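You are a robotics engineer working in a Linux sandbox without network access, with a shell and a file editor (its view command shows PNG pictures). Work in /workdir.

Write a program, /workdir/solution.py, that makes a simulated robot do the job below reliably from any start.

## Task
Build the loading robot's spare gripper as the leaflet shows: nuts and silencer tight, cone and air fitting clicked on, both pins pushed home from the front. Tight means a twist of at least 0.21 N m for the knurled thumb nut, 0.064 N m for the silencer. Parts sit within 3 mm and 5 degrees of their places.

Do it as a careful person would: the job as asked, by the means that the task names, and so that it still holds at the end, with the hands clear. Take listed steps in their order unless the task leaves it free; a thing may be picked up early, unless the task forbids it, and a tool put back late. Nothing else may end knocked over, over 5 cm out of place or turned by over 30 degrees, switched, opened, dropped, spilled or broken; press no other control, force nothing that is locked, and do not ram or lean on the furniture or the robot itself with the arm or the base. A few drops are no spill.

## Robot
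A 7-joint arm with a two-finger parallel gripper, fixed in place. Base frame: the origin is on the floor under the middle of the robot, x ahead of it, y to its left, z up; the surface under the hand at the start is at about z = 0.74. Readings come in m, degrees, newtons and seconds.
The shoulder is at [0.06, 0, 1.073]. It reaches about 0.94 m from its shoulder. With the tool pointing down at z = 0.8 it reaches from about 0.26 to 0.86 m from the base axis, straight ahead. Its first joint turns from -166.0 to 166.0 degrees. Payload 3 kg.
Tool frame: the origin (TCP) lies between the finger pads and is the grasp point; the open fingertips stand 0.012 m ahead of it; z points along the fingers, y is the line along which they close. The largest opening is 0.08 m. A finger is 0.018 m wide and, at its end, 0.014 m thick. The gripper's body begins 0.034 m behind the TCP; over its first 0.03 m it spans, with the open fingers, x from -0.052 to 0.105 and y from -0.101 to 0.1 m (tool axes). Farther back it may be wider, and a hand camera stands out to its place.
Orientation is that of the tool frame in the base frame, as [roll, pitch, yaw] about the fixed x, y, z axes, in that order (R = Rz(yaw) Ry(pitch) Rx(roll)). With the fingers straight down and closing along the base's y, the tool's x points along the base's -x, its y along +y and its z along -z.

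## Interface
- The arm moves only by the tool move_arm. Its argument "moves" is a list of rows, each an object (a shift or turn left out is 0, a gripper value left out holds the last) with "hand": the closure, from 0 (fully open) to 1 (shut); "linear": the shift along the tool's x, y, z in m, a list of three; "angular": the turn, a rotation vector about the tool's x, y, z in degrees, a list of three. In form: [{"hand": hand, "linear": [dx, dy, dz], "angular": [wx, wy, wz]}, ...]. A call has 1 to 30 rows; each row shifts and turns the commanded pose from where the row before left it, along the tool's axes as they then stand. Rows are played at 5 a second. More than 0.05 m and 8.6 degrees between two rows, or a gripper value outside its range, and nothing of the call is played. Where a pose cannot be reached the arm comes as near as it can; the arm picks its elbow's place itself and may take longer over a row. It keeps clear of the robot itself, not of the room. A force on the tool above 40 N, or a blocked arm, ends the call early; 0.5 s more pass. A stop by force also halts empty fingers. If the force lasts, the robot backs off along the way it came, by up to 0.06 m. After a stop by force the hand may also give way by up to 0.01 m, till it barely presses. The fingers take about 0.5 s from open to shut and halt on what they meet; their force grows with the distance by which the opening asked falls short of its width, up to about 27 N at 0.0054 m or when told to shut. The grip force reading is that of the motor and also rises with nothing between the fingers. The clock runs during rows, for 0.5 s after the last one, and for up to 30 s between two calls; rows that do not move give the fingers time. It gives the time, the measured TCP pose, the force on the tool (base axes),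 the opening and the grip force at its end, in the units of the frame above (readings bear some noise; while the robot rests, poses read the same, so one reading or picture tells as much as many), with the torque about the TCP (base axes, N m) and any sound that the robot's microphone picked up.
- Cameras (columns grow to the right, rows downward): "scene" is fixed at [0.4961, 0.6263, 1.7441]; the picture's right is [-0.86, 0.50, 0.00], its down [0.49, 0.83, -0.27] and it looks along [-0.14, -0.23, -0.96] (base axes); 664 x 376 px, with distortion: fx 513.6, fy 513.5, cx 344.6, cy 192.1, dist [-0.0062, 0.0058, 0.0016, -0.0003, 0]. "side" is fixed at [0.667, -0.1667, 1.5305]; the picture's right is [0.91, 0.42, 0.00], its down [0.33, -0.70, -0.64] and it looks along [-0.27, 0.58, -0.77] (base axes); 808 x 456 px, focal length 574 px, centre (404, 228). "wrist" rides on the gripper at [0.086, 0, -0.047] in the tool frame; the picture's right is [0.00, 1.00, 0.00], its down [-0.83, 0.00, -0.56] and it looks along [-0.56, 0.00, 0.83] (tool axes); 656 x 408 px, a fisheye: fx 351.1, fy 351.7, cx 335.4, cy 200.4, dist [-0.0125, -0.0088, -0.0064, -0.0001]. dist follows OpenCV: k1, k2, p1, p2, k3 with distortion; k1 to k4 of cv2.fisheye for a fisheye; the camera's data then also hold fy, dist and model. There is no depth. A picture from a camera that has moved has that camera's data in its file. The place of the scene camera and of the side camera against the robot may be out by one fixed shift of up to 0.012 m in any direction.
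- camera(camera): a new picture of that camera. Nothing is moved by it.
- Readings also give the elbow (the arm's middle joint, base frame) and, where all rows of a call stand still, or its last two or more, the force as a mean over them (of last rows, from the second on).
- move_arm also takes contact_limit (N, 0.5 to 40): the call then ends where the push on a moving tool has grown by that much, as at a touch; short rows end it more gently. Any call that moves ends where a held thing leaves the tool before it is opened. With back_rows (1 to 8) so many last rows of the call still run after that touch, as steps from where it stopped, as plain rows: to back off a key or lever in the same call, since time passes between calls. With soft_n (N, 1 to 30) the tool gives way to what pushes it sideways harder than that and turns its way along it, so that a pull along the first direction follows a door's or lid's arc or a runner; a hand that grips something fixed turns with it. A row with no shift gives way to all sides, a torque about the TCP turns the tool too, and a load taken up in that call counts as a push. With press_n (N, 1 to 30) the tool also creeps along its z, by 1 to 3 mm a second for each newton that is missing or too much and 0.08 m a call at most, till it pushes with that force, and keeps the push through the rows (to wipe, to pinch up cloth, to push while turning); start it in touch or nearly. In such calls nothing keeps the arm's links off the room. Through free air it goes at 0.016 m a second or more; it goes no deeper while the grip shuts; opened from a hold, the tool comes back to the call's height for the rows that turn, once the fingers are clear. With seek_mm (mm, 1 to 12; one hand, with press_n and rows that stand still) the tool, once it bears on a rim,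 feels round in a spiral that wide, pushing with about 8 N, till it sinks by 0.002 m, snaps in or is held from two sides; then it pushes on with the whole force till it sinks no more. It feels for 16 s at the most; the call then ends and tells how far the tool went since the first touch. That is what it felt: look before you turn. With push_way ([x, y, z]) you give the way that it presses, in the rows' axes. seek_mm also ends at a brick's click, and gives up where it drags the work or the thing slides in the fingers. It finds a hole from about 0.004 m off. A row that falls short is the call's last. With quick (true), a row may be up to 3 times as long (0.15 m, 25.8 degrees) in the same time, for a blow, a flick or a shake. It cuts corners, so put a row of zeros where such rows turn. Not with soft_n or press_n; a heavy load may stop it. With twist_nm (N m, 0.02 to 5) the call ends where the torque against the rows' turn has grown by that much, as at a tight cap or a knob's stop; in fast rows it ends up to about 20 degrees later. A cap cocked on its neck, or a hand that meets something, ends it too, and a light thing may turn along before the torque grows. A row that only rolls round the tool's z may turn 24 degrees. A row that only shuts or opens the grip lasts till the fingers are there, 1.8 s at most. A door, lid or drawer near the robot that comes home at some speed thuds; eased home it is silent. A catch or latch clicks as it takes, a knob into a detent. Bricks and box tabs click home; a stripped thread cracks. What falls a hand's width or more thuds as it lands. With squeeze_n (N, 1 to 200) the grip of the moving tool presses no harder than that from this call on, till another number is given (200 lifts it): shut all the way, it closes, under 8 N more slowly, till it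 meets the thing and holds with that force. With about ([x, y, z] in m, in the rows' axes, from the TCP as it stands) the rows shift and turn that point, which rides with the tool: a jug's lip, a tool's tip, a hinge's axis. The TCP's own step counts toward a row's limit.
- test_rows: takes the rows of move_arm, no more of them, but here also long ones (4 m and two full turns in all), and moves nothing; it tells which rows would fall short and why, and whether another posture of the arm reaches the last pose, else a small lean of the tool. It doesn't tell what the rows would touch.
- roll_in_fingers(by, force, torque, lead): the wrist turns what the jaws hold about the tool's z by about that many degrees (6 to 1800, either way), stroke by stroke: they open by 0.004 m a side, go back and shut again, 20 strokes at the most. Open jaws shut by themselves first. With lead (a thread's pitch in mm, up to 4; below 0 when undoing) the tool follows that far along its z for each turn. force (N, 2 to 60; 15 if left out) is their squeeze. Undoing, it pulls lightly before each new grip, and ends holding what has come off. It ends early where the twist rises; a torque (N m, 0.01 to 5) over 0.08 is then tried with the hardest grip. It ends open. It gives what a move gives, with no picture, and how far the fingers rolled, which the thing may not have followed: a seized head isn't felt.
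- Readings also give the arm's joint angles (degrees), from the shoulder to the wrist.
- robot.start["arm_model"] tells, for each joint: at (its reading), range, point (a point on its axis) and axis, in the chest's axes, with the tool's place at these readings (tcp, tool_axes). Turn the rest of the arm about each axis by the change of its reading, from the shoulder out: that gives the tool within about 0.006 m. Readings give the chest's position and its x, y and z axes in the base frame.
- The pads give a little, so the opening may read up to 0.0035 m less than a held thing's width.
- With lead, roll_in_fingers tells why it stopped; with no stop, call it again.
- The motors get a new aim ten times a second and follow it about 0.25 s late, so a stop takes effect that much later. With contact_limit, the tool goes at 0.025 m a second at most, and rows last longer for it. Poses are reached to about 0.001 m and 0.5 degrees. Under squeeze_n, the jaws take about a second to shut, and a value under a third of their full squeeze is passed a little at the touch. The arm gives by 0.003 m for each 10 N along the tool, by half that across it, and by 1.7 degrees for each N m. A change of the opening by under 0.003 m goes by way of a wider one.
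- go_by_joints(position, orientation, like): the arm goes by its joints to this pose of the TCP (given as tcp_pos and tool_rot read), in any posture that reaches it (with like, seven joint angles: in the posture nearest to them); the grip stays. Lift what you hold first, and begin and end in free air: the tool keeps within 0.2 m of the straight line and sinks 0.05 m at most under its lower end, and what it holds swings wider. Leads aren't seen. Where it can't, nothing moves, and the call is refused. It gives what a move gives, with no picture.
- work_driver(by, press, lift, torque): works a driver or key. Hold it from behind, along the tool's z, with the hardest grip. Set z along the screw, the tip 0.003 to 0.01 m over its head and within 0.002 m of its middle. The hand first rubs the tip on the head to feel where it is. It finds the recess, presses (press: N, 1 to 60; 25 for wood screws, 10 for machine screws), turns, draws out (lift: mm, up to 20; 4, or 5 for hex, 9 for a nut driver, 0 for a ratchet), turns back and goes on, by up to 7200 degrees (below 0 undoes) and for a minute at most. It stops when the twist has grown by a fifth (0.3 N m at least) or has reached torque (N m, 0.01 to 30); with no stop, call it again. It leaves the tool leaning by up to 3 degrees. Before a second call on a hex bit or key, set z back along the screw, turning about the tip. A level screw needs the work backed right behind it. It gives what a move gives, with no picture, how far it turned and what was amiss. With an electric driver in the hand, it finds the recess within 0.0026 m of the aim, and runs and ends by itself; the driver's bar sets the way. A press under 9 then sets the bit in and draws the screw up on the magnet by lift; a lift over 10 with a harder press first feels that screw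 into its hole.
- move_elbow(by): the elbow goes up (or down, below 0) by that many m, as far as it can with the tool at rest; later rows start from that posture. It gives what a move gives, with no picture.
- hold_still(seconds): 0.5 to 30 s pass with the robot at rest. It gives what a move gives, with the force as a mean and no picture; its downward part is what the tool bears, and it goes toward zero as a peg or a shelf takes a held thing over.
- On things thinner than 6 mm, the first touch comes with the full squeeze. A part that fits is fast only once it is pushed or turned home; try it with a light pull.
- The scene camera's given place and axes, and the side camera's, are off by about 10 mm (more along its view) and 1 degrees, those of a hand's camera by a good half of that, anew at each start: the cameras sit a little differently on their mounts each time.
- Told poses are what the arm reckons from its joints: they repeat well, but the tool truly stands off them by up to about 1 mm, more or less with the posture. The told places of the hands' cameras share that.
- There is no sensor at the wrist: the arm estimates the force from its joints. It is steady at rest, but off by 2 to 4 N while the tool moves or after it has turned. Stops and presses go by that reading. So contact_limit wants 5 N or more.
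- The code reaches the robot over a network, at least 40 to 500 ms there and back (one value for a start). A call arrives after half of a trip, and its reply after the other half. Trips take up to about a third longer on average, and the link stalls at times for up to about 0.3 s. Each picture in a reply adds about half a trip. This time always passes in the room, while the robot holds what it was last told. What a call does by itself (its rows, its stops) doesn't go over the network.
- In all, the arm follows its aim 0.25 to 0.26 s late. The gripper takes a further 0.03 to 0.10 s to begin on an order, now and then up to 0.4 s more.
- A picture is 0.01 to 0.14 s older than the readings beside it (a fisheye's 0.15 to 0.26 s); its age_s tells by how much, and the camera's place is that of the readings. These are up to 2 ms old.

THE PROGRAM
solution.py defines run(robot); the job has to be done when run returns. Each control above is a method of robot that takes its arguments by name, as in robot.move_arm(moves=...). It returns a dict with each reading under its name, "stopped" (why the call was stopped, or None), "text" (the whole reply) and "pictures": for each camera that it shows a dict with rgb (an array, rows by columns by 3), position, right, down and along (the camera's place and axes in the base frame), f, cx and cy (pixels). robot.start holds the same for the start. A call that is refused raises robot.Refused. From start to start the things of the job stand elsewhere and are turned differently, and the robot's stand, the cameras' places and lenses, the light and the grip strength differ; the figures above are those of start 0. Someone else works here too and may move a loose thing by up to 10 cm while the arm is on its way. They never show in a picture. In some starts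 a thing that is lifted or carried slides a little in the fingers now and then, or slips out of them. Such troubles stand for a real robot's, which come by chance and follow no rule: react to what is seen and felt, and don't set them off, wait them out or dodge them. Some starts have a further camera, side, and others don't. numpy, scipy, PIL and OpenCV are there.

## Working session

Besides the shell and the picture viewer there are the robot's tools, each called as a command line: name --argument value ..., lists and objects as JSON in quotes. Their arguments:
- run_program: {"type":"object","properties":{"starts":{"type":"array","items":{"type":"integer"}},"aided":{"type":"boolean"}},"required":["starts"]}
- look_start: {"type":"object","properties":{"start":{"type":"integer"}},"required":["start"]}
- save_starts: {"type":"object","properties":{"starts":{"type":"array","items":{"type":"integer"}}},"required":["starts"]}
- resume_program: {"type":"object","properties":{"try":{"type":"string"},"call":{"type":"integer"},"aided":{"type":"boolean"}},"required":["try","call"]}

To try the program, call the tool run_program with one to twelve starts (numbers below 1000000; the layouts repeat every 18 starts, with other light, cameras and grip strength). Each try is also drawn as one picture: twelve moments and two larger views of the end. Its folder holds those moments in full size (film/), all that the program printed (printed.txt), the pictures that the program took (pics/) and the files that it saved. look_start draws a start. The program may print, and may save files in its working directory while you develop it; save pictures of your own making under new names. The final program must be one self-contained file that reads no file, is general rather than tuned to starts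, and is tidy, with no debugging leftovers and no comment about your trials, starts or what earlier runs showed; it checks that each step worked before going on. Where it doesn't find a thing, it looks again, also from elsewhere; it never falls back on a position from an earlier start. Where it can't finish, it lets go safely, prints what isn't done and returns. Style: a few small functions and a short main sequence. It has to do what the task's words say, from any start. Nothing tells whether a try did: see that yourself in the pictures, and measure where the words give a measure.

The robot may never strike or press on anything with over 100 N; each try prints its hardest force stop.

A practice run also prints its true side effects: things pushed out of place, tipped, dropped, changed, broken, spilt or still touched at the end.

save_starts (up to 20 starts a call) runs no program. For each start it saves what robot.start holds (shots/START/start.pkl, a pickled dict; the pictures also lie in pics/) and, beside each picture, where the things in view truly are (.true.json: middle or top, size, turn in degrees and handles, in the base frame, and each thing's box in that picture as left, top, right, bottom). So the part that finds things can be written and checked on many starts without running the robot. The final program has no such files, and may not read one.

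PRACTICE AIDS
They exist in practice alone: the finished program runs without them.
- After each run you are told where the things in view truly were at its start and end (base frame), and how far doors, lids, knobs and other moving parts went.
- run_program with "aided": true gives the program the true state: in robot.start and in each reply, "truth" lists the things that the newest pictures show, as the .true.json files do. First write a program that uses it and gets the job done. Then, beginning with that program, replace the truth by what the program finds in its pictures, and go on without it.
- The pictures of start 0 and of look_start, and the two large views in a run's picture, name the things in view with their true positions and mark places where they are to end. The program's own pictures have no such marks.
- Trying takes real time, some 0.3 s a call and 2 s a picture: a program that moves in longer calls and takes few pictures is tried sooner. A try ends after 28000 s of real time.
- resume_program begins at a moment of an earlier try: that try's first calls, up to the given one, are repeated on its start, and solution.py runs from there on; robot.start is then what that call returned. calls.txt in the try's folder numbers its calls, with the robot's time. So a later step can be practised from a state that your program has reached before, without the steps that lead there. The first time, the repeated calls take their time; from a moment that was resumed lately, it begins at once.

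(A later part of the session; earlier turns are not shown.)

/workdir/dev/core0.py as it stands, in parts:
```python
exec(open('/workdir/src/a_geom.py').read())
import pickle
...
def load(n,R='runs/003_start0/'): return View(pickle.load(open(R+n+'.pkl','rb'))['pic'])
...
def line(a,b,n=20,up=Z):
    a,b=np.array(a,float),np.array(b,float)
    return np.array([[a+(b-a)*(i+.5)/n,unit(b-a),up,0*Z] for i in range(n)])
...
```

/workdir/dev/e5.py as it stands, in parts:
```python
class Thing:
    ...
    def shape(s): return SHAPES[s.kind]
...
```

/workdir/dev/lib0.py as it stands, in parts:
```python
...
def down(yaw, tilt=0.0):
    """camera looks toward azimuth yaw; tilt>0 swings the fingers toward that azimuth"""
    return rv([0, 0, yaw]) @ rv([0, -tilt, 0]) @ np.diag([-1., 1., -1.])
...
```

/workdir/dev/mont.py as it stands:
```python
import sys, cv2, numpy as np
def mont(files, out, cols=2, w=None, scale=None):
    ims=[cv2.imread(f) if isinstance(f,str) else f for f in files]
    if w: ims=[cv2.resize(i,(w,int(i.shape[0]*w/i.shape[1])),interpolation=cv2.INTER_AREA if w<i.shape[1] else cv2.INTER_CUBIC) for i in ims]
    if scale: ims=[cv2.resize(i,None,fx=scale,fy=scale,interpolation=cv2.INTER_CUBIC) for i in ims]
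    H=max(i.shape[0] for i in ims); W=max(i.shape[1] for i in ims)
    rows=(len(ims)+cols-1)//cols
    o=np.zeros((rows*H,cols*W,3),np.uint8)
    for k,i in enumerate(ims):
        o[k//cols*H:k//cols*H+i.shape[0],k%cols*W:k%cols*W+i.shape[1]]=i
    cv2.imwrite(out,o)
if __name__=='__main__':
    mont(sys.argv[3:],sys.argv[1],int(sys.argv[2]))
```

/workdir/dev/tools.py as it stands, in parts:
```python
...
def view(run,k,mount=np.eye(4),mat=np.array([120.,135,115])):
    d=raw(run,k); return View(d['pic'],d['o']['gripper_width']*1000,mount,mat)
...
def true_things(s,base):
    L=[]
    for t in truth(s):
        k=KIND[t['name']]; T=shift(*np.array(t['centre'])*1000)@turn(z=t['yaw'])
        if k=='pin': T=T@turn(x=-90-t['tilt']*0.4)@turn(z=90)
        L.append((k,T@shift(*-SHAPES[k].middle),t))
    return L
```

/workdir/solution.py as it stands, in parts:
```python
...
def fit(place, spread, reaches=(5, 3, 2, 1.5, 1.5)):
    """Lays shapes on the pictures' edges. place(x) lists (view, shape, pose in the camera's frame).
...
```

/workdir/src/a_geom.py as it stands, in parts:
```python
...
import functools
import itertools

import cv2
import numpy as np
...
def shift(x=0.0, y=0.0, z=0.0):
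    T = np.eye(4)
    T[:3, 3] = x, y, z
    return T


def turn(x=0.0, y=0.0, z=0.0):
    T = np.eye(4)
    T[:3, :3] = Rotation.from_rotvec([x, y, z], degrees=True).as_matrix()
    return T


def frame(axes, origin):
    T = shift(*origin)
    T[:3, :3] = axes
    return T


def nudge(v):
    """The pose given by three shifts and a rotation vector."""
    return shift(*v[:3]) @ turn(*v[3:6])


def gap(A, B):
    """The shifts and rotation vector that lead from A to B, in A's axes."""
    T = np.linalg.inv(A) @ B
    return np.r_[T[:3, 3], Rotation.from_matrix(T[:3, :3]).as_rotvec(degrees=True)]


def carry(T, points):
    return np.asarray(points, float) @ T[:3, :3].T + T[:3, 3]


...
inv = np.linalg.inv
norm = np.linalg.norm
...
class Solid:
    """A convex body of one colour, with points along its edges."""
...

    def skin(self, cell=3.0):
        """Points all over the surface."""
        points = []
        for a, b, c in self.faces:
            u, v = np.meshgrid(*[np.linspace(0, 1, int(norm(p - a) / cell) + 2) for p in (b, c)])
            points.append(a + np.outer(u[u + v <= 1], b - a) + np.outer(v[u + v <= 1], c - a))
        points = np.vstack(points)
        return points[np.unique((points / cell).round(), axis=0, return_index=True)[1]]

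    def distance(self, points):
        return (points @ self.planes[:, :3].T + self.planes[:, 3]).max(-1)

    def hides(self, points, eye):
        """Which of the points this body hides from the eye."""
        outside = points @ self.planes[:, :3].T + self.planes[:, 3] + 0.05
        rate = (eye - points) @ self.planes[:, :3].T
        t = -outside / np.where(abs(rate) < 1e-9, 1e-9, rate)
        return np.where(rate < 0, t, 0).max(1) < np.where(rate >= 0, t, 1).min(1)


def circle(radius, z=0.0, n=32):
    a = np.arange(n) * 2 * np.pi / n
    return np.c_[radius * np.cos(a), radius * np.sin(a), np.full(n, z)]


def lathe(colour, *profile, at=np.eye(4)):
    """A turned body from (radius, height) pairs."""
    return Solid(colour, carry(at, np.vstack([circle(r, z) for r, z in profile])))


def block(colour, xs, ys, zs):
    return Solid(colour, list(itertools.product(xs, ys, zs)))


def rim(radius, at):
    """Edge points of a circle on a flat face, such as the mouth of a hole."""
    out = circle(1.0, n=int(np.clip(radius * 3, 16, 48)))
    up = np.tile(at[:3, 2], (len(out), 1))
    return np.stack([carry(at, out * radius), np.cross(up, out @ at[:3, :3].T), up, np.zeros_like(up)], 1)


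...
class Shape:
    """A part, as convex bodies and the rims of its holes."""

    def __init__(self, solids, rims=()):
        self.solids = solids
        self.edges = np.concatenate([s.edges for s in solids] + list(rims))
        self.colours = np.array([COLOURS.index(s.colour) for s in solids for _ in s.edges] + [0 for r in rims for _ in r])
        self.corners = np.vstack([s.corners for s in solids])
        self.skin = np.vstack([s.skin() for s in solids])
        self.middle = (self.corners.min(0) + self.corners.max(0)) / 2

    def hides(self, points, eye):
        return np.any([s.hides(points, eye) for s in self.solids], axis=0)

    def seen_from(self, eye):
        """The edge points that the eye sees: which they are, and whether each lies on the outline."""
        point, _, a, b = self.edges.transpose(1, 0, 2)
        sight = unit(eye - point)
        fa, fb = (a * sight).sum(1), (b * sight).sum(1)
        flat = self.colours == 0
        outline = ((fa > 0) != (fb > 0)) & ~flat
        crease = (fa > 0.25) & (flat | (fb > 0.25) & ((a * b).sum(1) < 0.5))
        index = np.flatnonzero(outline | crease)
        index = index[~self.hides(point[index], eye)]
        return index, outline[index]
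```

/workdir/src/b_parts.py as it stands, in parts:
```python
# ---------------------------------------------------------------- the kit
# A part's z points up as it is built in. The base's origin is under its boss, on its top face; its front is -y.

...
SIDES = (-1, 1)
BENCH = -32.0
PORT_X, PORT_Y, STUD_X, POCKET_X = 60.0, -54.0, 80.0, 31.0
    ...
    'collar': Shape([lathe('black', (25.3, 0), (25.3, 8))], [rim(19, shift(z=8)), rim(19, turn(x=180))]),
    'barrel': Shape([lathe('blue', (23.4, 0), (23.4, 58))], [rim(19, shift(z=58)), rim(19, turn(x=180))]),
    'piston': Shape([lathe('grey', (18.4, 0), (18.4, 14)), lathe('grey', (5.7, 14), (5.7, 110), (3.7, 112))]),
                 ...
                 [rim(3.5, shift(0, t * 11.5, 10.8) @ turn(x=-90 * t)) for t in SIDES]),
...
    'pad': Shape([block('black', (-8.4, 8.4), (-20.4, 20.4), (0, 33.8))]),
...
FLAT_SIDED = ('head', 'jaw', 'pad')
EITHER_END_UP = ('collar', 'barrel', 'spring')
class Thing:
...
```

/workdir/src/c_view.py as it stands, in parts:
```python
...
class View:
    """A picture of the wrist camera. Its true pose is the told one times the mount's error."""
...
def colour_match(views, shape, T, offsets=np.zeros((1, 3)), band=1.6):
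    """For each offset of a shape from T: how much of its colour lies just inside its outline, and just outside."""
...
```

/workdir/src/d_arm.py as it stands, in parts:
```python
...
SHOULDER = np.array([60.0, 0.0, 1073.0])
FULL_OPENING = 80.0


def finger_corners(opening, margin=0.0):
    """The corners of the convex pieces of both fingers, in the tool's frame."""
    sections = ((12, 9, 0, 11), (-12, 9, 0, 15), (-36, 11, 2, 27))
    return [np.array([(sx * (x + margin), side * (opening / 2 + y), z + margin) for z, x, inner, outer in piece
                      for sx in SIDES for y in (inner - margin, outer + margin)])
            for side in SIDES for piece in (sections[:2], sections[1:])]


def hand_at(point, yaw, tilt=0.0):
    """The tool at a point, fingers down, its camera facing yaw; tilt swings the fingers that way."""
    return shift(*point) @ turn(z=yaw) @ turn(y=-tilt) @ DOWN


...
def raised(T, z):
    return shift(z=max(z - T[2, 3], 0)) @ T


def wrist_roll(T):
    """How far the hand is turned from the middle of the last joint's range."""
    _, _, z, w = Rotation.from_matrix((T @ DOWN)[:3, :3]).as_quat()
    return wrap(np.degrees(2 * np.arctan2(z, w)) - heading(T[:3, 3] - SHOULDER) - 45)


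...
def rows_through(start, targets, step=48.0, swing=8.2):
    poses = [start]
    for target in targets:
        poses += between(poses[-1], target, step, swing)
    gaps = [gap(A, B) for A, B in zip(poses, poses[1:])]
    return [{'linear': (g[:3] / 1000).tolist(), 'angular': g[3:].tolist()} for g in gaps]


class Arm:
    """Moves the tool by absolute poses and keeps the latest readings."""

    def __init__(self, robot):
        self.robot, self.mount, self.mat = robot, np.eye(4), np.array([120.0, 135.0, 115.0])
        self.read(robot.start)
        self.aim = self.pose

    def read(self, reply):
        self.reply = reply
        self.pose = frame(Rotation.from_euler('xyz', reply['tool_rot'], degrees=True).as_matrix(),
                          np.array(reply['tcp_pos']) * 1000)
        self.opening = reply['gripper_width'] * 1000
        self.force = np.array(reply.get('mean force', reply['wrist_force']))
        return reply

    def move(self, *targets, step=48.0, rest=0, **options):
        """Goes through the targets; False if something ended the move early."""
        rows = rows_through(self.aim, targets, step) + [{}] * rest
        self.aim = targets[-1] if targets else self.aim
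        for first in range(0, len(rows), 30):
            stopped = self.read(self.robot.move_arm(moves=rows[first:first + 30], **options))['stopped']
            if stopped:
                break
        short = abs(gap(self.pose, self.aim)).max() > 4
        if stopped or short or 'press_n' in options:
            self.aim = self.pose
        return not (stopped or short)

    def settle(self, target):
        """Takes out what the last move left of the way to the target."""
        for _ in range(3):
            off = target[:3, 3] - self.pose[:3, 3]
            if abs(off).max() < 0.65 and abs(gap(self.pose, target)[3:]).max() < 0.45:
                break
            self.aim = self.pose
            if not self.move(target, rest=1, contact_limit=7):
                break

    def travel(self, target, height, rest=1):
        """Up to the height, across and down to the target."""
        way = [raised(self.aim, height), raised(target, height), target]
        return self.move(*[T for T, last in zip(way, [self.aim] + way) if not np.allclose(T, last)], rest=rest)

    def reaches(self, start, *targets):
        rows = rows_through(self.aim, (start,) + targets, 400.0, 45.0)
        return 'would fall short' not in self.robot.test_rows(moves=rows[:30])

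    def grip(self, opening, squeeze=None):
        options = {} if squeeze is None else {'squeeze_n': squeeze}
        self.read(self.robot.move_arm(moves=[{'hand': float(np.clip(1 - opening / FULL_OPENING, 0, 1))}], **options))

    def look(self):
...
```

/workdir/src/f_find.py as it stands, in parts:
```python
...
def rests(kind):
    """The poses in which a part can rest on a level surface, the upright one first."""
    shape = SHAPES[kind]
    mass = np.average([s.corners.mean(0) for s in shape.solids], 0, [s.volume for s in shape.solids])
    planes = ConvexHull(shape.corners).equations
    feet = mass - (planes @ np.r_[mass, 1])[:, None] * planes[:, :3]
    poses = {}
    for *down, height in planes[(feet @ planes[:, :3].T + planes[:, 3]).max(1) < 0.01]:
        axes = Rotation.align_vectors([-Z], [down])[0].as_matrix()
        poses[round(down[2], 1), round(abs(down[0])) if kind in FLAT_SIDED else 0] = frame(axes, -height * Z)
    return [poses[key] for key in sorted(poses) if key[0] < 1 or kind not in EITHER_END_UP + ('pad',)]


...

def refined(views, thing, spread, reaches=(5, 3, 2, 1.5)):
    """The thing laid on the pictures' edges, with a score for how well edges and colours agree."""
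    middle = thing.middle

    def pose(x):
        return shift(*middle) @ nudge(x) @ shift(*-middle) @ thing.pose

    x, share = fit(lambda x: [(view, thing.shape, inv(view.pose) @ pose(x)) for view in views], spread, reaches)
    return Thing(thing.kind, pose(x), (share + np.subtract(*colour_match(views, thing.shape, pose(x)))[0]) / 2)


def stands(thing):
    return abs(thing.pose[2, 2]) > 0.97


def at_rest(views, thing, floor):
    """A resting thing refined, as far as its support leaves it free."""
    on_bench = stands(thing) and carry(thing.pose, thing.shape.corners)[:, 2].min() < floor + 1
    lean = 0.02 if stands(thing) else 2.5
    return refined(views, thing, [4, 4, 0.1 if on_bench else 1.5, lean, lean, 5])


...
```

```bash
cd /workdir; python3 - <<'E'
s=open('src/b_parts.py').read()
s=s.replace("""    'pin': Shape([lathe('red', (7.5, 0), (7.5, 26.5)), lathe('grey', (2.9, 26.5), (2.9, 69.5), (1, 74.4))]),""",
"""    'pin': Shape([lathe('grey', (1, 0), (2.9, 4.9), (2.9, 47.9)), lathe('red', (7.5, 47.9), (7.5, 74.4))]),""")
s=s.replace("""[rim(19, shift(z=58)), rim(19, turn(x=180))]),""","""[rim(19, shift(z=58)), rim(19, turn(x=180))], bore=19),""")
s=s.replace("# A part's z points up as it is built in.","# A part goes in along its -z.")
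open('src/b_parts.py','w').write(s)
s=open('src/a_geom.py').read()
s=s.replace('''    """A part, as convex bodies and the rims of its holes."""

    def __init__(self, solids, rims=()):
        self.solids = solids
''','''    """A part, as convex bodies and the rims of its holes. One can see into a bore from the top."""

    def __init__(self, solids, rims=(), bore=0):
        self.solids, self.bore = solids, bore
''')
s=s.replace('''        self.skin = np.vstack([s.skin() for s in solids])
''','''        self.skin = np.vstack([s.skin(np.clip(np.ptp(s.corners, axis=0).max() / 30, 1.5, 8)) for s in solids])
        self.mass = np.average([s.corners.mean(0) for s in solids], 0, [s.volume for s in solids])
''').replace("def skin(self, cell=3.0):","def skin(self, cell):")
s=s.replace('''        return np.any([s.hides(points, eye) for s in self.solids], axis=0)
''','''        hidden = np.any([s.hides(points, eye) for s in self.solids], axis=0)
        if self.bore:
            mouth = points + (eye - points) * (self.corners[:, 2].max() - points[:, 2:]) / (eye[2] - points[:, 2:])
            hidden &= np.maximum(norm(mouth[:, :2], axis=1), norm(points[:, :2], axis=1)) > self.bore - 1
        return hidden

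    def around(self, point, radius):
        """The same shape with only the edges near a point."""
        part, keep = copy.copy(self), norm(self.edges[:, 0] - point, axis=1) < radius
        part.edges, part.colours = self.edges[keep], self.colours[keep]
        return part
''')
s=s.replace('''    def hides(self, points, eye):
        """Which of''','''    def clearance(self, points, far):
        """How near the nearest of the points comes, up to far."""
        close = ((points > self.corners.min(0) - far) & (points < self.corners.max(0) + far)).all(1)
        return self.distance(points[close]).min(initial=far)

    def hides(self, points, eye):
        """Which of''')
s=s.replace("import itertools\n","import itertools\nfrom collections import Counter, namedtuple\n")
open('src/a_geom.py','w').write(s)

s=open('src/f_find.py').read()
s=s.replace("""    mass = np.average([s.corners.mean(0) for s in shape.solids], 0, [s.volume for s in shape.solids])
""","").replace("feet = mass - (planes @ np.r_[mass, 1])","feet = shape.mass - (planes @ np.r_[shape.mass, 1])")
a=s.index('def refined('); b=s.index('def stands')
s=s[:a]+'''def refined(views, thing, pivot, spread, reaches=(5, 3, 2, 1.5)):
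    """The thing laid on the pictures' edges, with a score for how well edges and colours agree.

    spread tells how far it may be shifted along and turned about the axes of the pivot.
    """
    def pose(x):
        return pivot @ nudge(x) @ inv(pivot) @ thing.pose

    x, share = fit(lambda x: [(view, thing.shape, inv(view.pose) @ pose(x)) for view in views], spread, reaches)
    return Thing(thing.kind, pose(x), (share + np.subtract(*colour_match(views, thing.shape, pose(x)))[0]) / 2)


'''+s[b:]
s=s.replace("refined(views, thing, [4, 4, 0.1 if on_bench else 1.5, lean, lean, 5])","refined(views, thing, shift(*thing.middle), [4, 4, 0.1 if on_bench else 1.5, lean, lean, 5])")
s=s.replace("key[0] < 1 or kind not in EITHER_END_UP + ('pad',)]","key[0] < 1 or kind not in EITHER_END_UP + ('pad',)]")
open('src/f_find.py','w').write(s)

s=open('src/d_arm.py').read()
s=s[:s.index('class Arm:')]+'''class Arm:
    """Moves the tool by absolute poses and keeps the latest readings."""

    def __init__(self, robot):
        self.robot, self.mount, self.mat = robot, np.eye(4), np.array([120.0, 135.0, 115.0])
        self.sounds = ''
        self.read(robot.start)
        self.aim = self.pose

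    def read(self, reply):
        """Takes in a reply; True if its call ran to the end."""
        self.pose = frame(Rotation.from_euler('xyz', reply['tool_rot'], degrees=True).as_matrix(),
                          np.array(reply['tcp_pos']) * 1000)
        self.opening = reply['gripper_width'] * 1000
        self.force = np.array(reply.get('mean force', reply['wrist_force']))
        self.sounds += ''.join(line for line in reply.get('text', '').split('\\n') if line.startswith('heard'))
        return not reply.get('stopped')

    def play(self, rows, aim, **options):
        """Plays rows that end at aim; False if something ended them early."""
        done = all(self.read(self.robot.move_arm(moves=rows[first:first + 30], **options))
                   for first in range(0, len(rows), 30))
        done = done and abs(gap(self.pose, aim)).max() < 8
        self.aim = aim if done else self.pose
        return done

    def move(self, *targets, step=48.0, rest=1, **options):
        return self.play(rows_through(self.aim, targets, step) + [{}] * rest, (self.aim, *targets)[-1], **options)

    def roll(self, angle, **options):
        """Turns the tool about its own z."""
        count = int(abs(angle) // 23) + 1
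        return self.play([{'angular': [0, 0, angle / count]}] * count, self.aim @ turn(z=angle), **options)

    def feel(self, target, step=2.0):
        """Goes slowly toward the target; False if it touched something on the way."""
        return self.move(target, step=step, contact_limit=6)

    def press(self, way, force, *targets, rest=6, **options):
        """Pushes along a way in the base frame, through the targets if any, and then eases off."""
        self.move(*targets, rest=rest, press_n=force, push_way=(way @ self.aim[:3, :3]).round(4).tolist(), **options)
        give = self.pose[:3, :3] @ (GIVE * (self.force @ self.pose[:3, :3]))
        self.aim = shift(*-give) @ self.pose
        pressed = self.pose
        self.move(pressed)
        return pressed

    def settle(self, target):
        """Takes out what the last move left of the way to the target."""
        for _ in range(3):
            if (abs(target - self.pose)[:3, 3] < 0.6).all() and abs(gap(self.pose, target)[3:]).max() < 0.45:
                break
            self.aim = self.pose
            if not self.move(target, contact_limit=7):
                break

    def travel(self, target, height):
        """Up to the height, across and down to the target."""
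        way = [raised(self.aim, height), raised(target, height), target]
        return self.move(*[T for T, last in zip(way, [self.aim] + way) if not np.allclose(T, last)])

    def reaches(self, *targets):
        try:
            return 'would fall short' not in self.robot.test_rows(moves=rows_through(self.aim, targets, 400.0, 45.0))
        except self.robot.Refused:
            return False

    def grip(self, opening, squeeze=200):
        """Sets the fingers' opening; False if a force stopped them."""
        rows = [{'hand': float(np.clip(1 - opening / FULL_OPENING, 0, 1))}]
        return self.play(rows, self.aim, squeeze_n=squeeze)

    def look(self):
        return View(self.robot.camera(camera='wrist')['pictures']['wrist'], self.opening, self.mount, self.mat)
'''
s=s.replace("FULL_OPENING = 80.0\n","FULL_OPENING = 80.0\nGIVE = np.array([0.15, 0.15, 0.36])\n")
open('src/d_arm.py','w').write(s)
s=open('dev/tools.py').read()
s=s.replace("T=T@turn(x=-90-t['tilt']*0.4)@turn(z=90)","T=T@turn(x=90)")
open('dev/tools.py','w').write(s)
E
cat > src/h_plan.py <<'E'


# ---------------------------------------------------------------- choosing a grip

FINGER = Solid('', [(sx * x, y, z) for sx in SIDES for z, x, ys in ((12.2, 9.2, (0, 14)), (-34, 11, (0, 27))) for y in ys])
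BODY = [Solid('', [(sx * x, sy * 102, z) for sx in SIDES for sy in SIDES for z, x in ((-34, 19), (-108, 32))]),
        block('', (-53, -20), (-17, 17), (-84, -45)),
        Solid('', [(x, sy * 14, z) for sy in SIDES for x, z in ((74, -62), (96, -48), (110, -70), (88, -84))]),
        Solid('', [(x, sy * 6, z) for sy in SIDES for x, z in ((20, -93), (20, -104), (80, -68), (84, -79))]),
        Solid('', np.vstack([circle(r, z, 12) for r, z in ((46, -108), (94, -112), (94, -150))])),
        Solid('', np.vstack([circle(62, z, 12) for z in (-150, -280)]))]
HAND = np.vstack([solid.corners for solid in BODY] + finger_corners(FULL_OPENING / 2))

# Where the TCP may lie on a part (in its frame) and how wide the part is there along its x and y.
GRIPS = {
    'fitting': ([(0, 0, 24)], 15.8, 15.8),
    'silencer': ([(0, 0, 24), (0, 0, 16)], 17, 17),
    'collar': ([(0, 0, 14), (0, 0, 4)], 50.6, 50.6),
    'barrel': ([(0, 0, 46)], 46.8, 46.8),
    'piston': ([(0, 0, 99)], 11.8, 11.8),
    'spring': ([(0, 0, 30), (0, 0, 24)], 20.4, 20.4),
    'head': ([(s * 27, 0, 33) for s in SIDES], None, 44),
    'nut': ([(0, 0, 20), (0, 0, 14)], 28.6, 28.6),
    'bush': ([(0, 0, 34), (0, 0, 29)], 24.6, 24.6),
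    'cone': ([(0, 0, 14), (0, 0, 9)], 24, 24),
    'jaw': ([(0, 0, 74), (0, 0, 58)], 8, 31.6),
    'pin': ([(0, 0, 64), (0, 0, 69)], 15, 15),
    'pad': ([(0, 0, 27)], 16.8, 40.8),
}
SLACK = 9.0

Grip = namedtuple('Grip', 'hand width spot')


def lean(T):
    """How far the fingers point away from straight down."""
    return np.degrees(np.arccos(np.clip(-T[2, 2], -1, 1)))


def crowding(T, width, obstacles, floor, own=np.zeros((0, 3))):
    """A cost that grows as the hand at T, open by SLACK or shut on a width, comes near to things.

    It is infinite where the hand would touch them. The points of own may lie between the fingers.
    """
    points = carry(inv(T), obstacles)
    out = abs(points[:, 1]) - width / 2
    by_fingers = FINGER.clearance(np.c_[points[:, 0], out - np.clip(out, 0, SLACK / 2), points[:, 2]], 15)
    points = np.vstack([points[points[:, 2] < -10], carry(inv(T), own)])
    by_body = min(solid.clearance(points, 25) for solid in BODY)
    by_body = min(by_body, min(carry(T, solid.corners)[:, 2].min() for solid in BODY) - floor)
    if by_fingers < 1.2 or by_body < 2.5:
        return np.inf
    return 6 * np.exp(-by_fingers / 3) + 10 * np.exp(-by_body / 7)


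def strain(T):
    """A cost for poses near the ends of the arm's range."""
    wrist = carry(T, [0, 0, -210]) - SHOULDER
    if abs(wrist_roll(T)) > 148 or lean(T) > 78:
        return np.inf
    return (lean(T) / 30) ** 2 + ((wrist_roll(T) + 25) / 130) ** 2 + max(norm(wrist) - 720, 0) / 25


def near(points, T, radius=250):
    return points[norm(points[:, :2] - T[:2, 3], axis=1) < radius]


def fingertip_height(T, width):
    return min(carry(T, FINGER.corners * [1, s, 1] + [0, s * (width + SLACK) / 2, 0])[:, 2].min() for s in SIDES)


def grips(thing, obstacles, floor):
    """(cost, grip) for each way that the hand can close on a thing, cheapest first."""
    spots, width_x, width_y = GRIPS[thing.kind]
    found, own, obstacles = [], carry(thing.pose, thing.shape.skin[::3]), near(obstacles, thing.pose)
    yaws = range(0, 360, 90 if thing.kind in FLAT_SIDED else 15 if stands(thing) else 5)
    for spot, yaw, tilt in itertools.product(spots[:1] if stands(thing) else spots, yaws, range(-140, 141, 10)):
        T = thing.pose @ hand_at(spot, yaw, tilt)
        width = width_x if yaw % 180 == 90 else width_y
        if not width or lean(T) > 52 or abs(T[2, 1]) > 0.045 + 0.1 * (thing.kind in FLAT_SIDED) or np.isinf(strain(T)):
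            continue
        bite = T[2, 3] - fingertip_height(T, width)
        lever = abs(carry(inv(T) @ thing.pose, thing.shape.mass)[0]) * (not stands(thing))
        lifts = np.arange(max(floor + 2 + bite - T[2, 3], 0), 4.1 if stands(thing) else bite - 3.2, 1.5)
        costs = [crowding(shift(z=lift) @ T, width, obstacles, floor, own) + lift / 1.5 for lift in lifts]
        if np.isfinite(min(costs, default=np.inf)):
            found.append((min(costs) + strain(T) + lever / 25, Grip(shift(z=lifts[np.argmin(costs)]) @ T, width, spot)))
    return sorted(found, key=lambda option: option[0])


def placings(held, width, ends, depth, obstacles, floor):
    """(cost, end) for each end pose that a part can be brought to from depth above it, cheapest first."""
    found = []
    for end in ends:
        cost = strain(end @ inv(held)) + np.where(fingertip_height(end @ inv(held), width) < floor + 1.5, np.inf, 0)
        for by in (0, depth / 2):
            if np.isfinite(cost):
                cost += crowding(end @ shift(z=by) @ inv(held), width, near(obstacles, end), floor) / 2
        if np.isfinite(cost):
            found.append((cost, end))
    return sorted(found, key=lambda option: option[0])


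def plans(thing, ends, depth, obstacles, floor, count=8):
    """The few cheapest pairs of a grip on a thing and an end pose for it."""
    found = []
    for cost, grip in grips(thing, obstacles, floor)[:150]:
        if len(found) >= count and cost > found[count - 1][0]:
            break
        more = placings(inv(grip.hand) @ thing.pose, grip.width, ends, depth, obstacles, floor)[:2]
        found = sorted(found + [(cost + extra, grip, end) for extra, end in more], key=lambda option: option[0])
    return found[:count]
E
cat > src/g_steps.py <<'E'


# ---------------------------------------------------------------- the leaflet

# A part enters its host at depth over its seat, and the hand can take it to within short of the seat.
Step = namedtuple('Step', 'kind seat host depth short')
STEPS = [Step('fitting', shift(-PORT_X, PORT_Y, -8.8), 'base', 9, 0),
         Step('silencer', shift(PORT_X, PORT_Y, -8.8), 'base', 9, 3.3),
         Step('collar', shift(z=0.3), 'base', 17.5, 0),
         Step('barrel', shift(z=8.3), 'base', 9.5, 0),
         Step('piston', shift(z=16.3), 'barrel', 50, 0),
         Step('spring', shift(z=30.3), 'piston', 98, 42),
         Step('head', shift(z=67.3), 'base', 61, 0),
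         *[Step('nut', shift(s * STUD_X, 0, 81.3), 'base', 9, 7.3) for s in SIDES],
         Step('bush', shift(z=69.3), 'piston', 59, 0),
         Step('cone', shift(z=114.3), 'piston', 14, 0),
         *[Step('jaw', shift(s * POCKET_X, 0, 81.3), 'head', 22, 0) for s in SIDES],
         *[Step('pin', shift(s * POCKET_X, 25.9, 92.3) @ turn(x=90), 'head', 48, 18) for s in SIDES],
         *[Step('pad', shift(s * POCKET_X, 0, 136.3), 'jaw', 30, 0) for s in SIDES]]
CLICKING = ('fitting', 'cone')

# The TCP's height on the seated part, the turn it takes to seat it, the squeeze (N) and the twist (N m) to end at.
Thread = namedtuple('Thread', 'height turn squeeze twist')
THREADS = {'silencer': Thread(28.5, 950, 20, 0.15), 'nut': Thread(22, 2100, 30, 0.27)}


def alike(kind, pose):
    """The poses in which a part fits just the same, turned about its axis."""
    return [pose @ turn(z=angle) for angle in range(0, 360, 180 if kind in FLAT_SIDED else 15)]
E
cat > /tmp/t19.py <<'E'
exec(open('dev/tools.py').read())
for s in map(int,sys.argv[1:]):
    b,L=pickle.load(open(f'/tmp/found{s}.pkl','rb')); floor=b[2,3]+BENCH
    L=[Thing(k,T@shift(z=74.4)@turn(x=180) if k=='pin' else T) for k,T,_ in L]+[Thing('base',b)]; built=[]; out=[]; t0=time.time()
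    for st in STEPS:
        t=[x for x in L if x.kind==st.kind][0]; L.remove(t)
        obs=np.vstack([carry(x.pose,x.shape.skin) for x in L+built])
        P=plans(t,alike(st.kind,b@st.seat@shift(z=st.short)),st.depth-st.short,obs,floor)
        if P:
            c,g,e=P[0]; H=e@inv(t.pose)@g.hand
            if c>4.5 or lean(H)>5 or lean(g.hand)>5: out.append(f'{st.kind} c{c:.1f} l{lean(g.hand):.0f}/{lean(H):.0f} r{wrist_roll(g.hand):.0f}/{wrist_roll(H):.0f} tip{fingertip_height(g.hand,g.width)-floor:.1f} w{g.width} z{g.spot[2]}')
        else: out.append(st.kind.upper()+' NONE')
        built.append(Thing(st.kind,b@st.seat))
    print(s,round(time.time()-t0),'; '.join(out),flush=True)
E
export OMP_NUM_THREADS=1 OPENBLAS_NUM_THREADS=1; python3 /tmp/t19.py 0 1 2 3 4 5 6 7 8 > /tmp/o1 2>&1 & python3 /tmp/t19.py 9 10 11 12 13 14 15 16 17 > /tmp/o2 2>&1; wait; cat /tmp/o1 /tmp/o2
```

```text
Still running in the background as job /tmp/bash_jobs.1000/ed7a0140bd7d (pid 3883).
```

```bash
cat /tmp/o1 /tmp/o2; cat /tmp/bash_jobs.1000/ed7a0140bd7d/rc; ps aux | grep t19 | head
```

```text
0 102 fitting c5.4 l0/0 r-19/5 tip20.2 w15.8 z24; silencer c5.1 l0/0 r-31/80 tip19.9 w17 z24; head c2.9 l10/10 r46/45 tip19.4 w44 z33; bush c3.1 l10/10 r-49/43 tip20.5 w24.6 z34; jaw c1.5 l10/10 r-81/39 tip59.9 w31.6 z74; JAW NONE; pin c13.0 l9/31 r-21/-50 tip12.5 w15 z69; pin c13.4 l12/31 r-14/-46 tip12.5 w15 z69
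1 82 fitting c5.8 l0/0 r35/-2 tip19.1 w15.8 z24; silencer c4.7 l0/0 r-21/72 tip19.7 w17 z24; spring c3.8 l10/10 r-35/-9 tip15.7 w20.4 z30; head c2.3 l10/10 r36/38 tip19.3 w44 z33; bush c3.0 l10/10 r-41/36 tip20.4 w24.6 z34; pin c12.6 l10/31 r-30/-57 tip13.0 w15 z69; pin c12.9 l10/31 r-22/-54 tip12.5 w15 z69; pad c2.4 l10/10 r9/32 tip13.5 w40.8 z27; pad c3.9 l20/20 r-29/39 tip12.3 w40.8 z27
2 84 fitting c5.4 l0/0 r-44/-4 tip20.1 w15.8 z24; silencer c6.1 l0/0 r64/68 tip18.6 w17 z24; piston c1.7 l10/10 r-35/-27 tip85.4 w11.8 z99; head c2.6 l10/10 r35/36 tip19.5 w44 z33; bush c3.1 l10/10 r-66/33 tip20.5 w24.6 z34; cone c4.6 l20/20 r-49/-12 tip2.0 w24 z14; jaw c2.3 l10/10 r28/36 tip59.9 w31.6 z74; pin c15.1 l10/31 r-79/120 tip12.5 w15 z69; pin c13.0 l9/31 r-28/-57 tip12.5 w15 z69; pad c3.7 l10/10 r91/36 tip13.3 w40.8 z27
3 75 fitting c6.6 l0/0 r-50/4 tip18.7 w15.8 z24; silencer c19.3 l43/50 r-135/-24 tip2.0 w17 z24; spring c3.6 l10/10 r-13/-3 tip15.6 w20.4 z30; head c7.4 l20/20 r51/46 tip18.7 w44 z33; jaw c2.8 l20/20 r-18/46 tip59.1 w31.6 z74; pin c12.7 l9/31 r-19/-50 tip12.7 w15 z69; pin c12.7 l19/20 r-10/-44 tip12.5 w15 z69
4 61 fitting c6.7 l0/0 r-91/99 tip19.2 w15.8 z24; silencer c5.1 l0/0 r-55/67 tip19.6 w17 z24; spring c3.7 l10/10 r2/-13 tip15.7 w20.4 z30; head c6.9 l10/10 r47/34 tip19.3 w44 z33; bush c4.2 l20/20 r22/32 tip19.3 w24.6 z34; jaw c1.9 l10/10 r10/29 tip59.9 w31.6 z74; PIN NONE; pin c13.4 l10/46 r-65/-60 tip11.0 w15 z64
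5 96 fitting c6.3 l0/0 r-27/2 tip19.1 w15.8 z24; silencer c6.1 l10/10 r-38/-16 tip19.6 w17 z24; barrel c2.8 l20/20 r-37/8 tip31.4 w46.8 z46; head c5.7 l0/0 r33/41 tip20.9 w44 z33; cone c3.3 l10/10 r-113/-7 tip2.0 w24 z14; jaw c3.7 l10/10 r110/-54 tip59.9 w8 z74; jaw c3.0 l10/10 r-77/41 tip59.9 w31.6 z74; pin c13.4 l11/31 r-31/-53 tip12.5 w15 z69; pin c13.8 l12/31 r-24/-51 tip11.0 w15 z69; pad c6.5 l10/10 r139/36 tip13.3 w40.8 z27; pad c7.7 l20/20 r-10/-49 tip12.3 w16.8 z27
6 69 FITTING NONE; silencer c5.0 l0/0 r-25/68 tip19.8 w17 z24; collar c5.1 l0/0 r-14/-27 tip2.0 w50.6 z14; barrel c1.9 l10/10 r47/-12 tip32.4 w46.8 z46; head c5.5 l10/10 r8/36 tip19.6 w44 z33; nut c1.8 l10/10 r-39/26 tip6.4 w28.6 z20; bush c3.4 l10/10 r-68/33 tip20.4 w24.6 z34; cone c5.4 l20/20 r-50/-12 tip2.0 w24 z14; jaw c3.9 l10/10 r145/36 tip59.9 w31.6 z74; pin c12.8 l9/31 r-37/-59 tip12.6 w15 z69; pin c13.1 l12/31 r-29/-57 tip12.5 w15 z69; pad c2.6 l10/10 r-80/-54 tip13.4 w16.8 z27
7 67 FITTING NONE; silencer c5.1 l0/0 r-59/61 tip19.7 w17 z24; collar c5.3 l0/0 r-34/-18 tip2.0 w50.6 z14; spring c4.0 l10/10 r55/-18 tip15.7 w20.4 z30; head c5.6 l20/20 r31/29 tip18.6 w44 z33; bush c3.1 l10/10 r18/27 tip20.4 w24.6 z34; cone c3.6 l10/10 r-40/-18 tip2.0 w24 z14; pin c13.2 l11/31 r-43/-67 tip12.5 w15 z69; pin c13.1 l11/31 r-33/-64 tip12.5 w15 z69; pad c3.3 l10/10 r94/24 tip13.3 w40.8 z27
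8 89 fitting c5.3 l0/0 r-30/-8 tip19.8 w15.8 z24; silencer c4.2 l10/10 r5/-24 tip14.0 w17 z24; collar c5.8 l0/0 r-22/-15 tip2.0 w50.6 z14; head c2.6 l10/10 r27/33 tip19.5 w44 z33; nut c1.3 l10/10 r12/7 tip6.4 w28.6 z20; jaw c4.4 l10/10 r105/-56 tip60.0 w8 z74; pin c13.6 l10/31 r-36/-63 tip11.0 w15 z69; pin c13.9 l12/31 r-27/-60 tip11.0 w15 z69
9 77 FITTING NONE; silencer c4.9 l0/0 r-19/73 tip19.1 w17 z24; head c7.9 l0/0 r49/40 tip20.8 w44 z33; bush c4.2 l20/20 r-40/37 tip19.5 w24.6 z34; pin c13.2 l10/31 r-28/-56 tip12.5 w15 z69; pin c13.0 l10/31 r-19/-52 tip12.5 w15 z69; pad c3.3 l10/10 r-137/-50 tip13.5 w16.8 z27
10 86 fitting c7.2 l0/0 r17/-10 tip19.2 w15.8 z24; silencer c5.2 l0/0 r-7/65 tip19.6 w17 z24; head c4.7 l10/10 r31/32 tip19.6 w44 z33; pin c12.7 l9/31 r-35/-65 tip12.8 w15 z69; pin c12.7 l20/20 r-23/-59 tip12.5 w15 z69; pad c5.1 l30/30 r-101/26 tip11.8 w40.8 z27
11 73 fitting c5.4 l0/0 r-33/2 tip19.7 w15.8 z24; silencer c6.0 l0/0 r44/79 tip15.1 w17 z24; spring c3.7 l10/10 r10/-4 tip15.6 w20.4 z30; head c2.9 l10/10 r50/45 tip19.5 w44 z33; pin c13.6 l10/31 r-18/-52 tip11.0 w15 z69; pin c13.0 l8/31 r-10/-47 tip12.5 w15 z69
12 73 fitting c5.8 l0/0 r32/-6 tip18.9 w15.8 z24; silencer c4.9 l0/0 r-24/67 tip20.3 w17 z24; piston c3.2 l30/30 r-70/-28 tip83.9 w11.8 z99; spring c3.6 l10/10 r1/-13 tip15.7 w20.4 z30; head c8.0 l10/10 r36/35 tip19.5 w44 z33; bush c8.2 l30/30 r36/32 tip18.9 w24.6 z34; JAW NONE; pin c12.7 l10/31 r-26/-61 tip12.9 w15 z69; pin c12.1 l8/31 r-28/122 tip11.7 w15 z64
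13 74 fitting c5.7 l0/0 r-23/-1 tip18.7 w15.8 z24; silencer c28.2 l49/50 r-68/-47 tip2.0 w17 z24; piston c1.1 l10/10 r-23/-23 tip85.4 w11.8 z99; head c10.3 l20/20 r36/40 tip19.9 w44 z33; pin c13.6 l11/31 r-28/-55 tip11.0 w15 z69; pin c13.3 l12/31 r-20/-52 tip12.5 w15 z69; pad c2.4 l10/10 r-48/-50 tip13.4 w16.8 z27
14 93 fitting c5.6 l0/0 r-66/23 tip19.2 w15.8 z24; silencer c5.2 l0/0 r-32/-80 tip20.0 w17 z24; head c4.2 l10/10 r-25/57 tip19.2 w44 z33; bush c4.4 l10/10 r30/60 tip20.4 w24.6 z34; jaw c4.7 l20/20 r-8/-26 tip58.9 w8 z74; pin c13.4 l11/31 r8/-30 tip12.5 w15 z69; PIN NONE; pad c3.0 l10/10 r-28/-34 tip13.4 w16.8 z27; pad c2.3 l10/10 r-35/-26 tip13.3 w16.8 z27
15 78 fitting c7.6 l10/10 r-117/-91 tip13.4 w15.8 z24; silencer c21.7 l52/40 r98/-31 tip3.5 w17 z24; head c2.3 l10/10 r18/40 tip19.4 w44 z33; jaw c2.3 l10/10 r-46/-56 tip59.9 w8 z74; jaw c2.4 l10/10 r-35/-50 tip59.9 w8 z74; pin c11.7 l4/45 r-110/-58 tip2.0 w15 z69; pin c13.7 l11/31 r-20/-52 tip11.0 w15 z69; pad c4.6 l10/10 r26/-50 tip13.3 w16.8 z27
16 78 fitting c7.6 l10/10 r-77/-74 tip20.1 w15.8 z24; SILENCER NONE; spring c3.6 l10/10 r-30/7 tip15.6 w20.4 z30; head c6.2 l0/0 r-113/49 tip20.9 w44 z33; nut c1.6 l10/10 r-102/14 tip6.4 w28.6 z20; bush c3.6 l10/10 r-34/52 tip20.4 w24.6 z34; jaw c4.3 l20/20 r11/-36 tip58.9 w8 z74; pin c12.9 l10/31 r-10/-39 tip12.5 w15 z69; pin c13.2 l11/31 r-15/-37 tip12.5 w15 z69; pad c4.5 l0/0 r6/-41 tip14.7 w16.8 z27; pad c4.3 l10/10 r-31/-36 tip13.4 w16.8 z27
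17 88 fitting c5.9 l0/0 r-80/5 tip18.8 w15.8 z24; silencer c5.1 l0/0 r-31/80 tip18.9 w17 z24; head c7.8 l0/0 r50/45 tip21.1 w44 z33; bush c3.1 l10/10 r-20/43 tip20.4 w24.6 z34; jaw c4.3 l20/20 r-19/-51 tip59.0 w8 z74; pin c12.9 l9/31 r-21/-50 tip12.5 w15 z69; pin c13.1 l11/31 r-14/-46 tip12.5 w15 z69
0
agent     4003  0.0  0.0   4320  2556 ?        S    01:10   0:00 grep t19
```

```bash
cd /workdir; ls; ls src dev; wc -l src/*
```

```text
dev
pics
runs
shots
solution.py
src
start0
dev:
build.sh
cal0.npy
cam.py
core0.py
e1.py
e2.py
e3.py
e4.py
e5.py
e6.py
e7.py
e8.py
e9.py
lay.py
leaf.py
leaf0.png
leaf1.png
leaf2.png
lib0.py
m1.png
m2.png
meas1.py
meas2.py
mont.py
rec.py
show.sh
tools.py
tri.py

src:
a_geom.py
b_parts.py
c_view.py
d_arm.py
e_base.py
f_find.py
g_steps.py
h_plan.py
  178 src/a_geom.py
   71 src/b_parts.py
  164 src/c_view.py
  132 src/d_arm.py
  114 src/e_base.py
  159 src/f_find.py
   29 src/g_steps.py
  112 src/h_plan.py
  959 total
```

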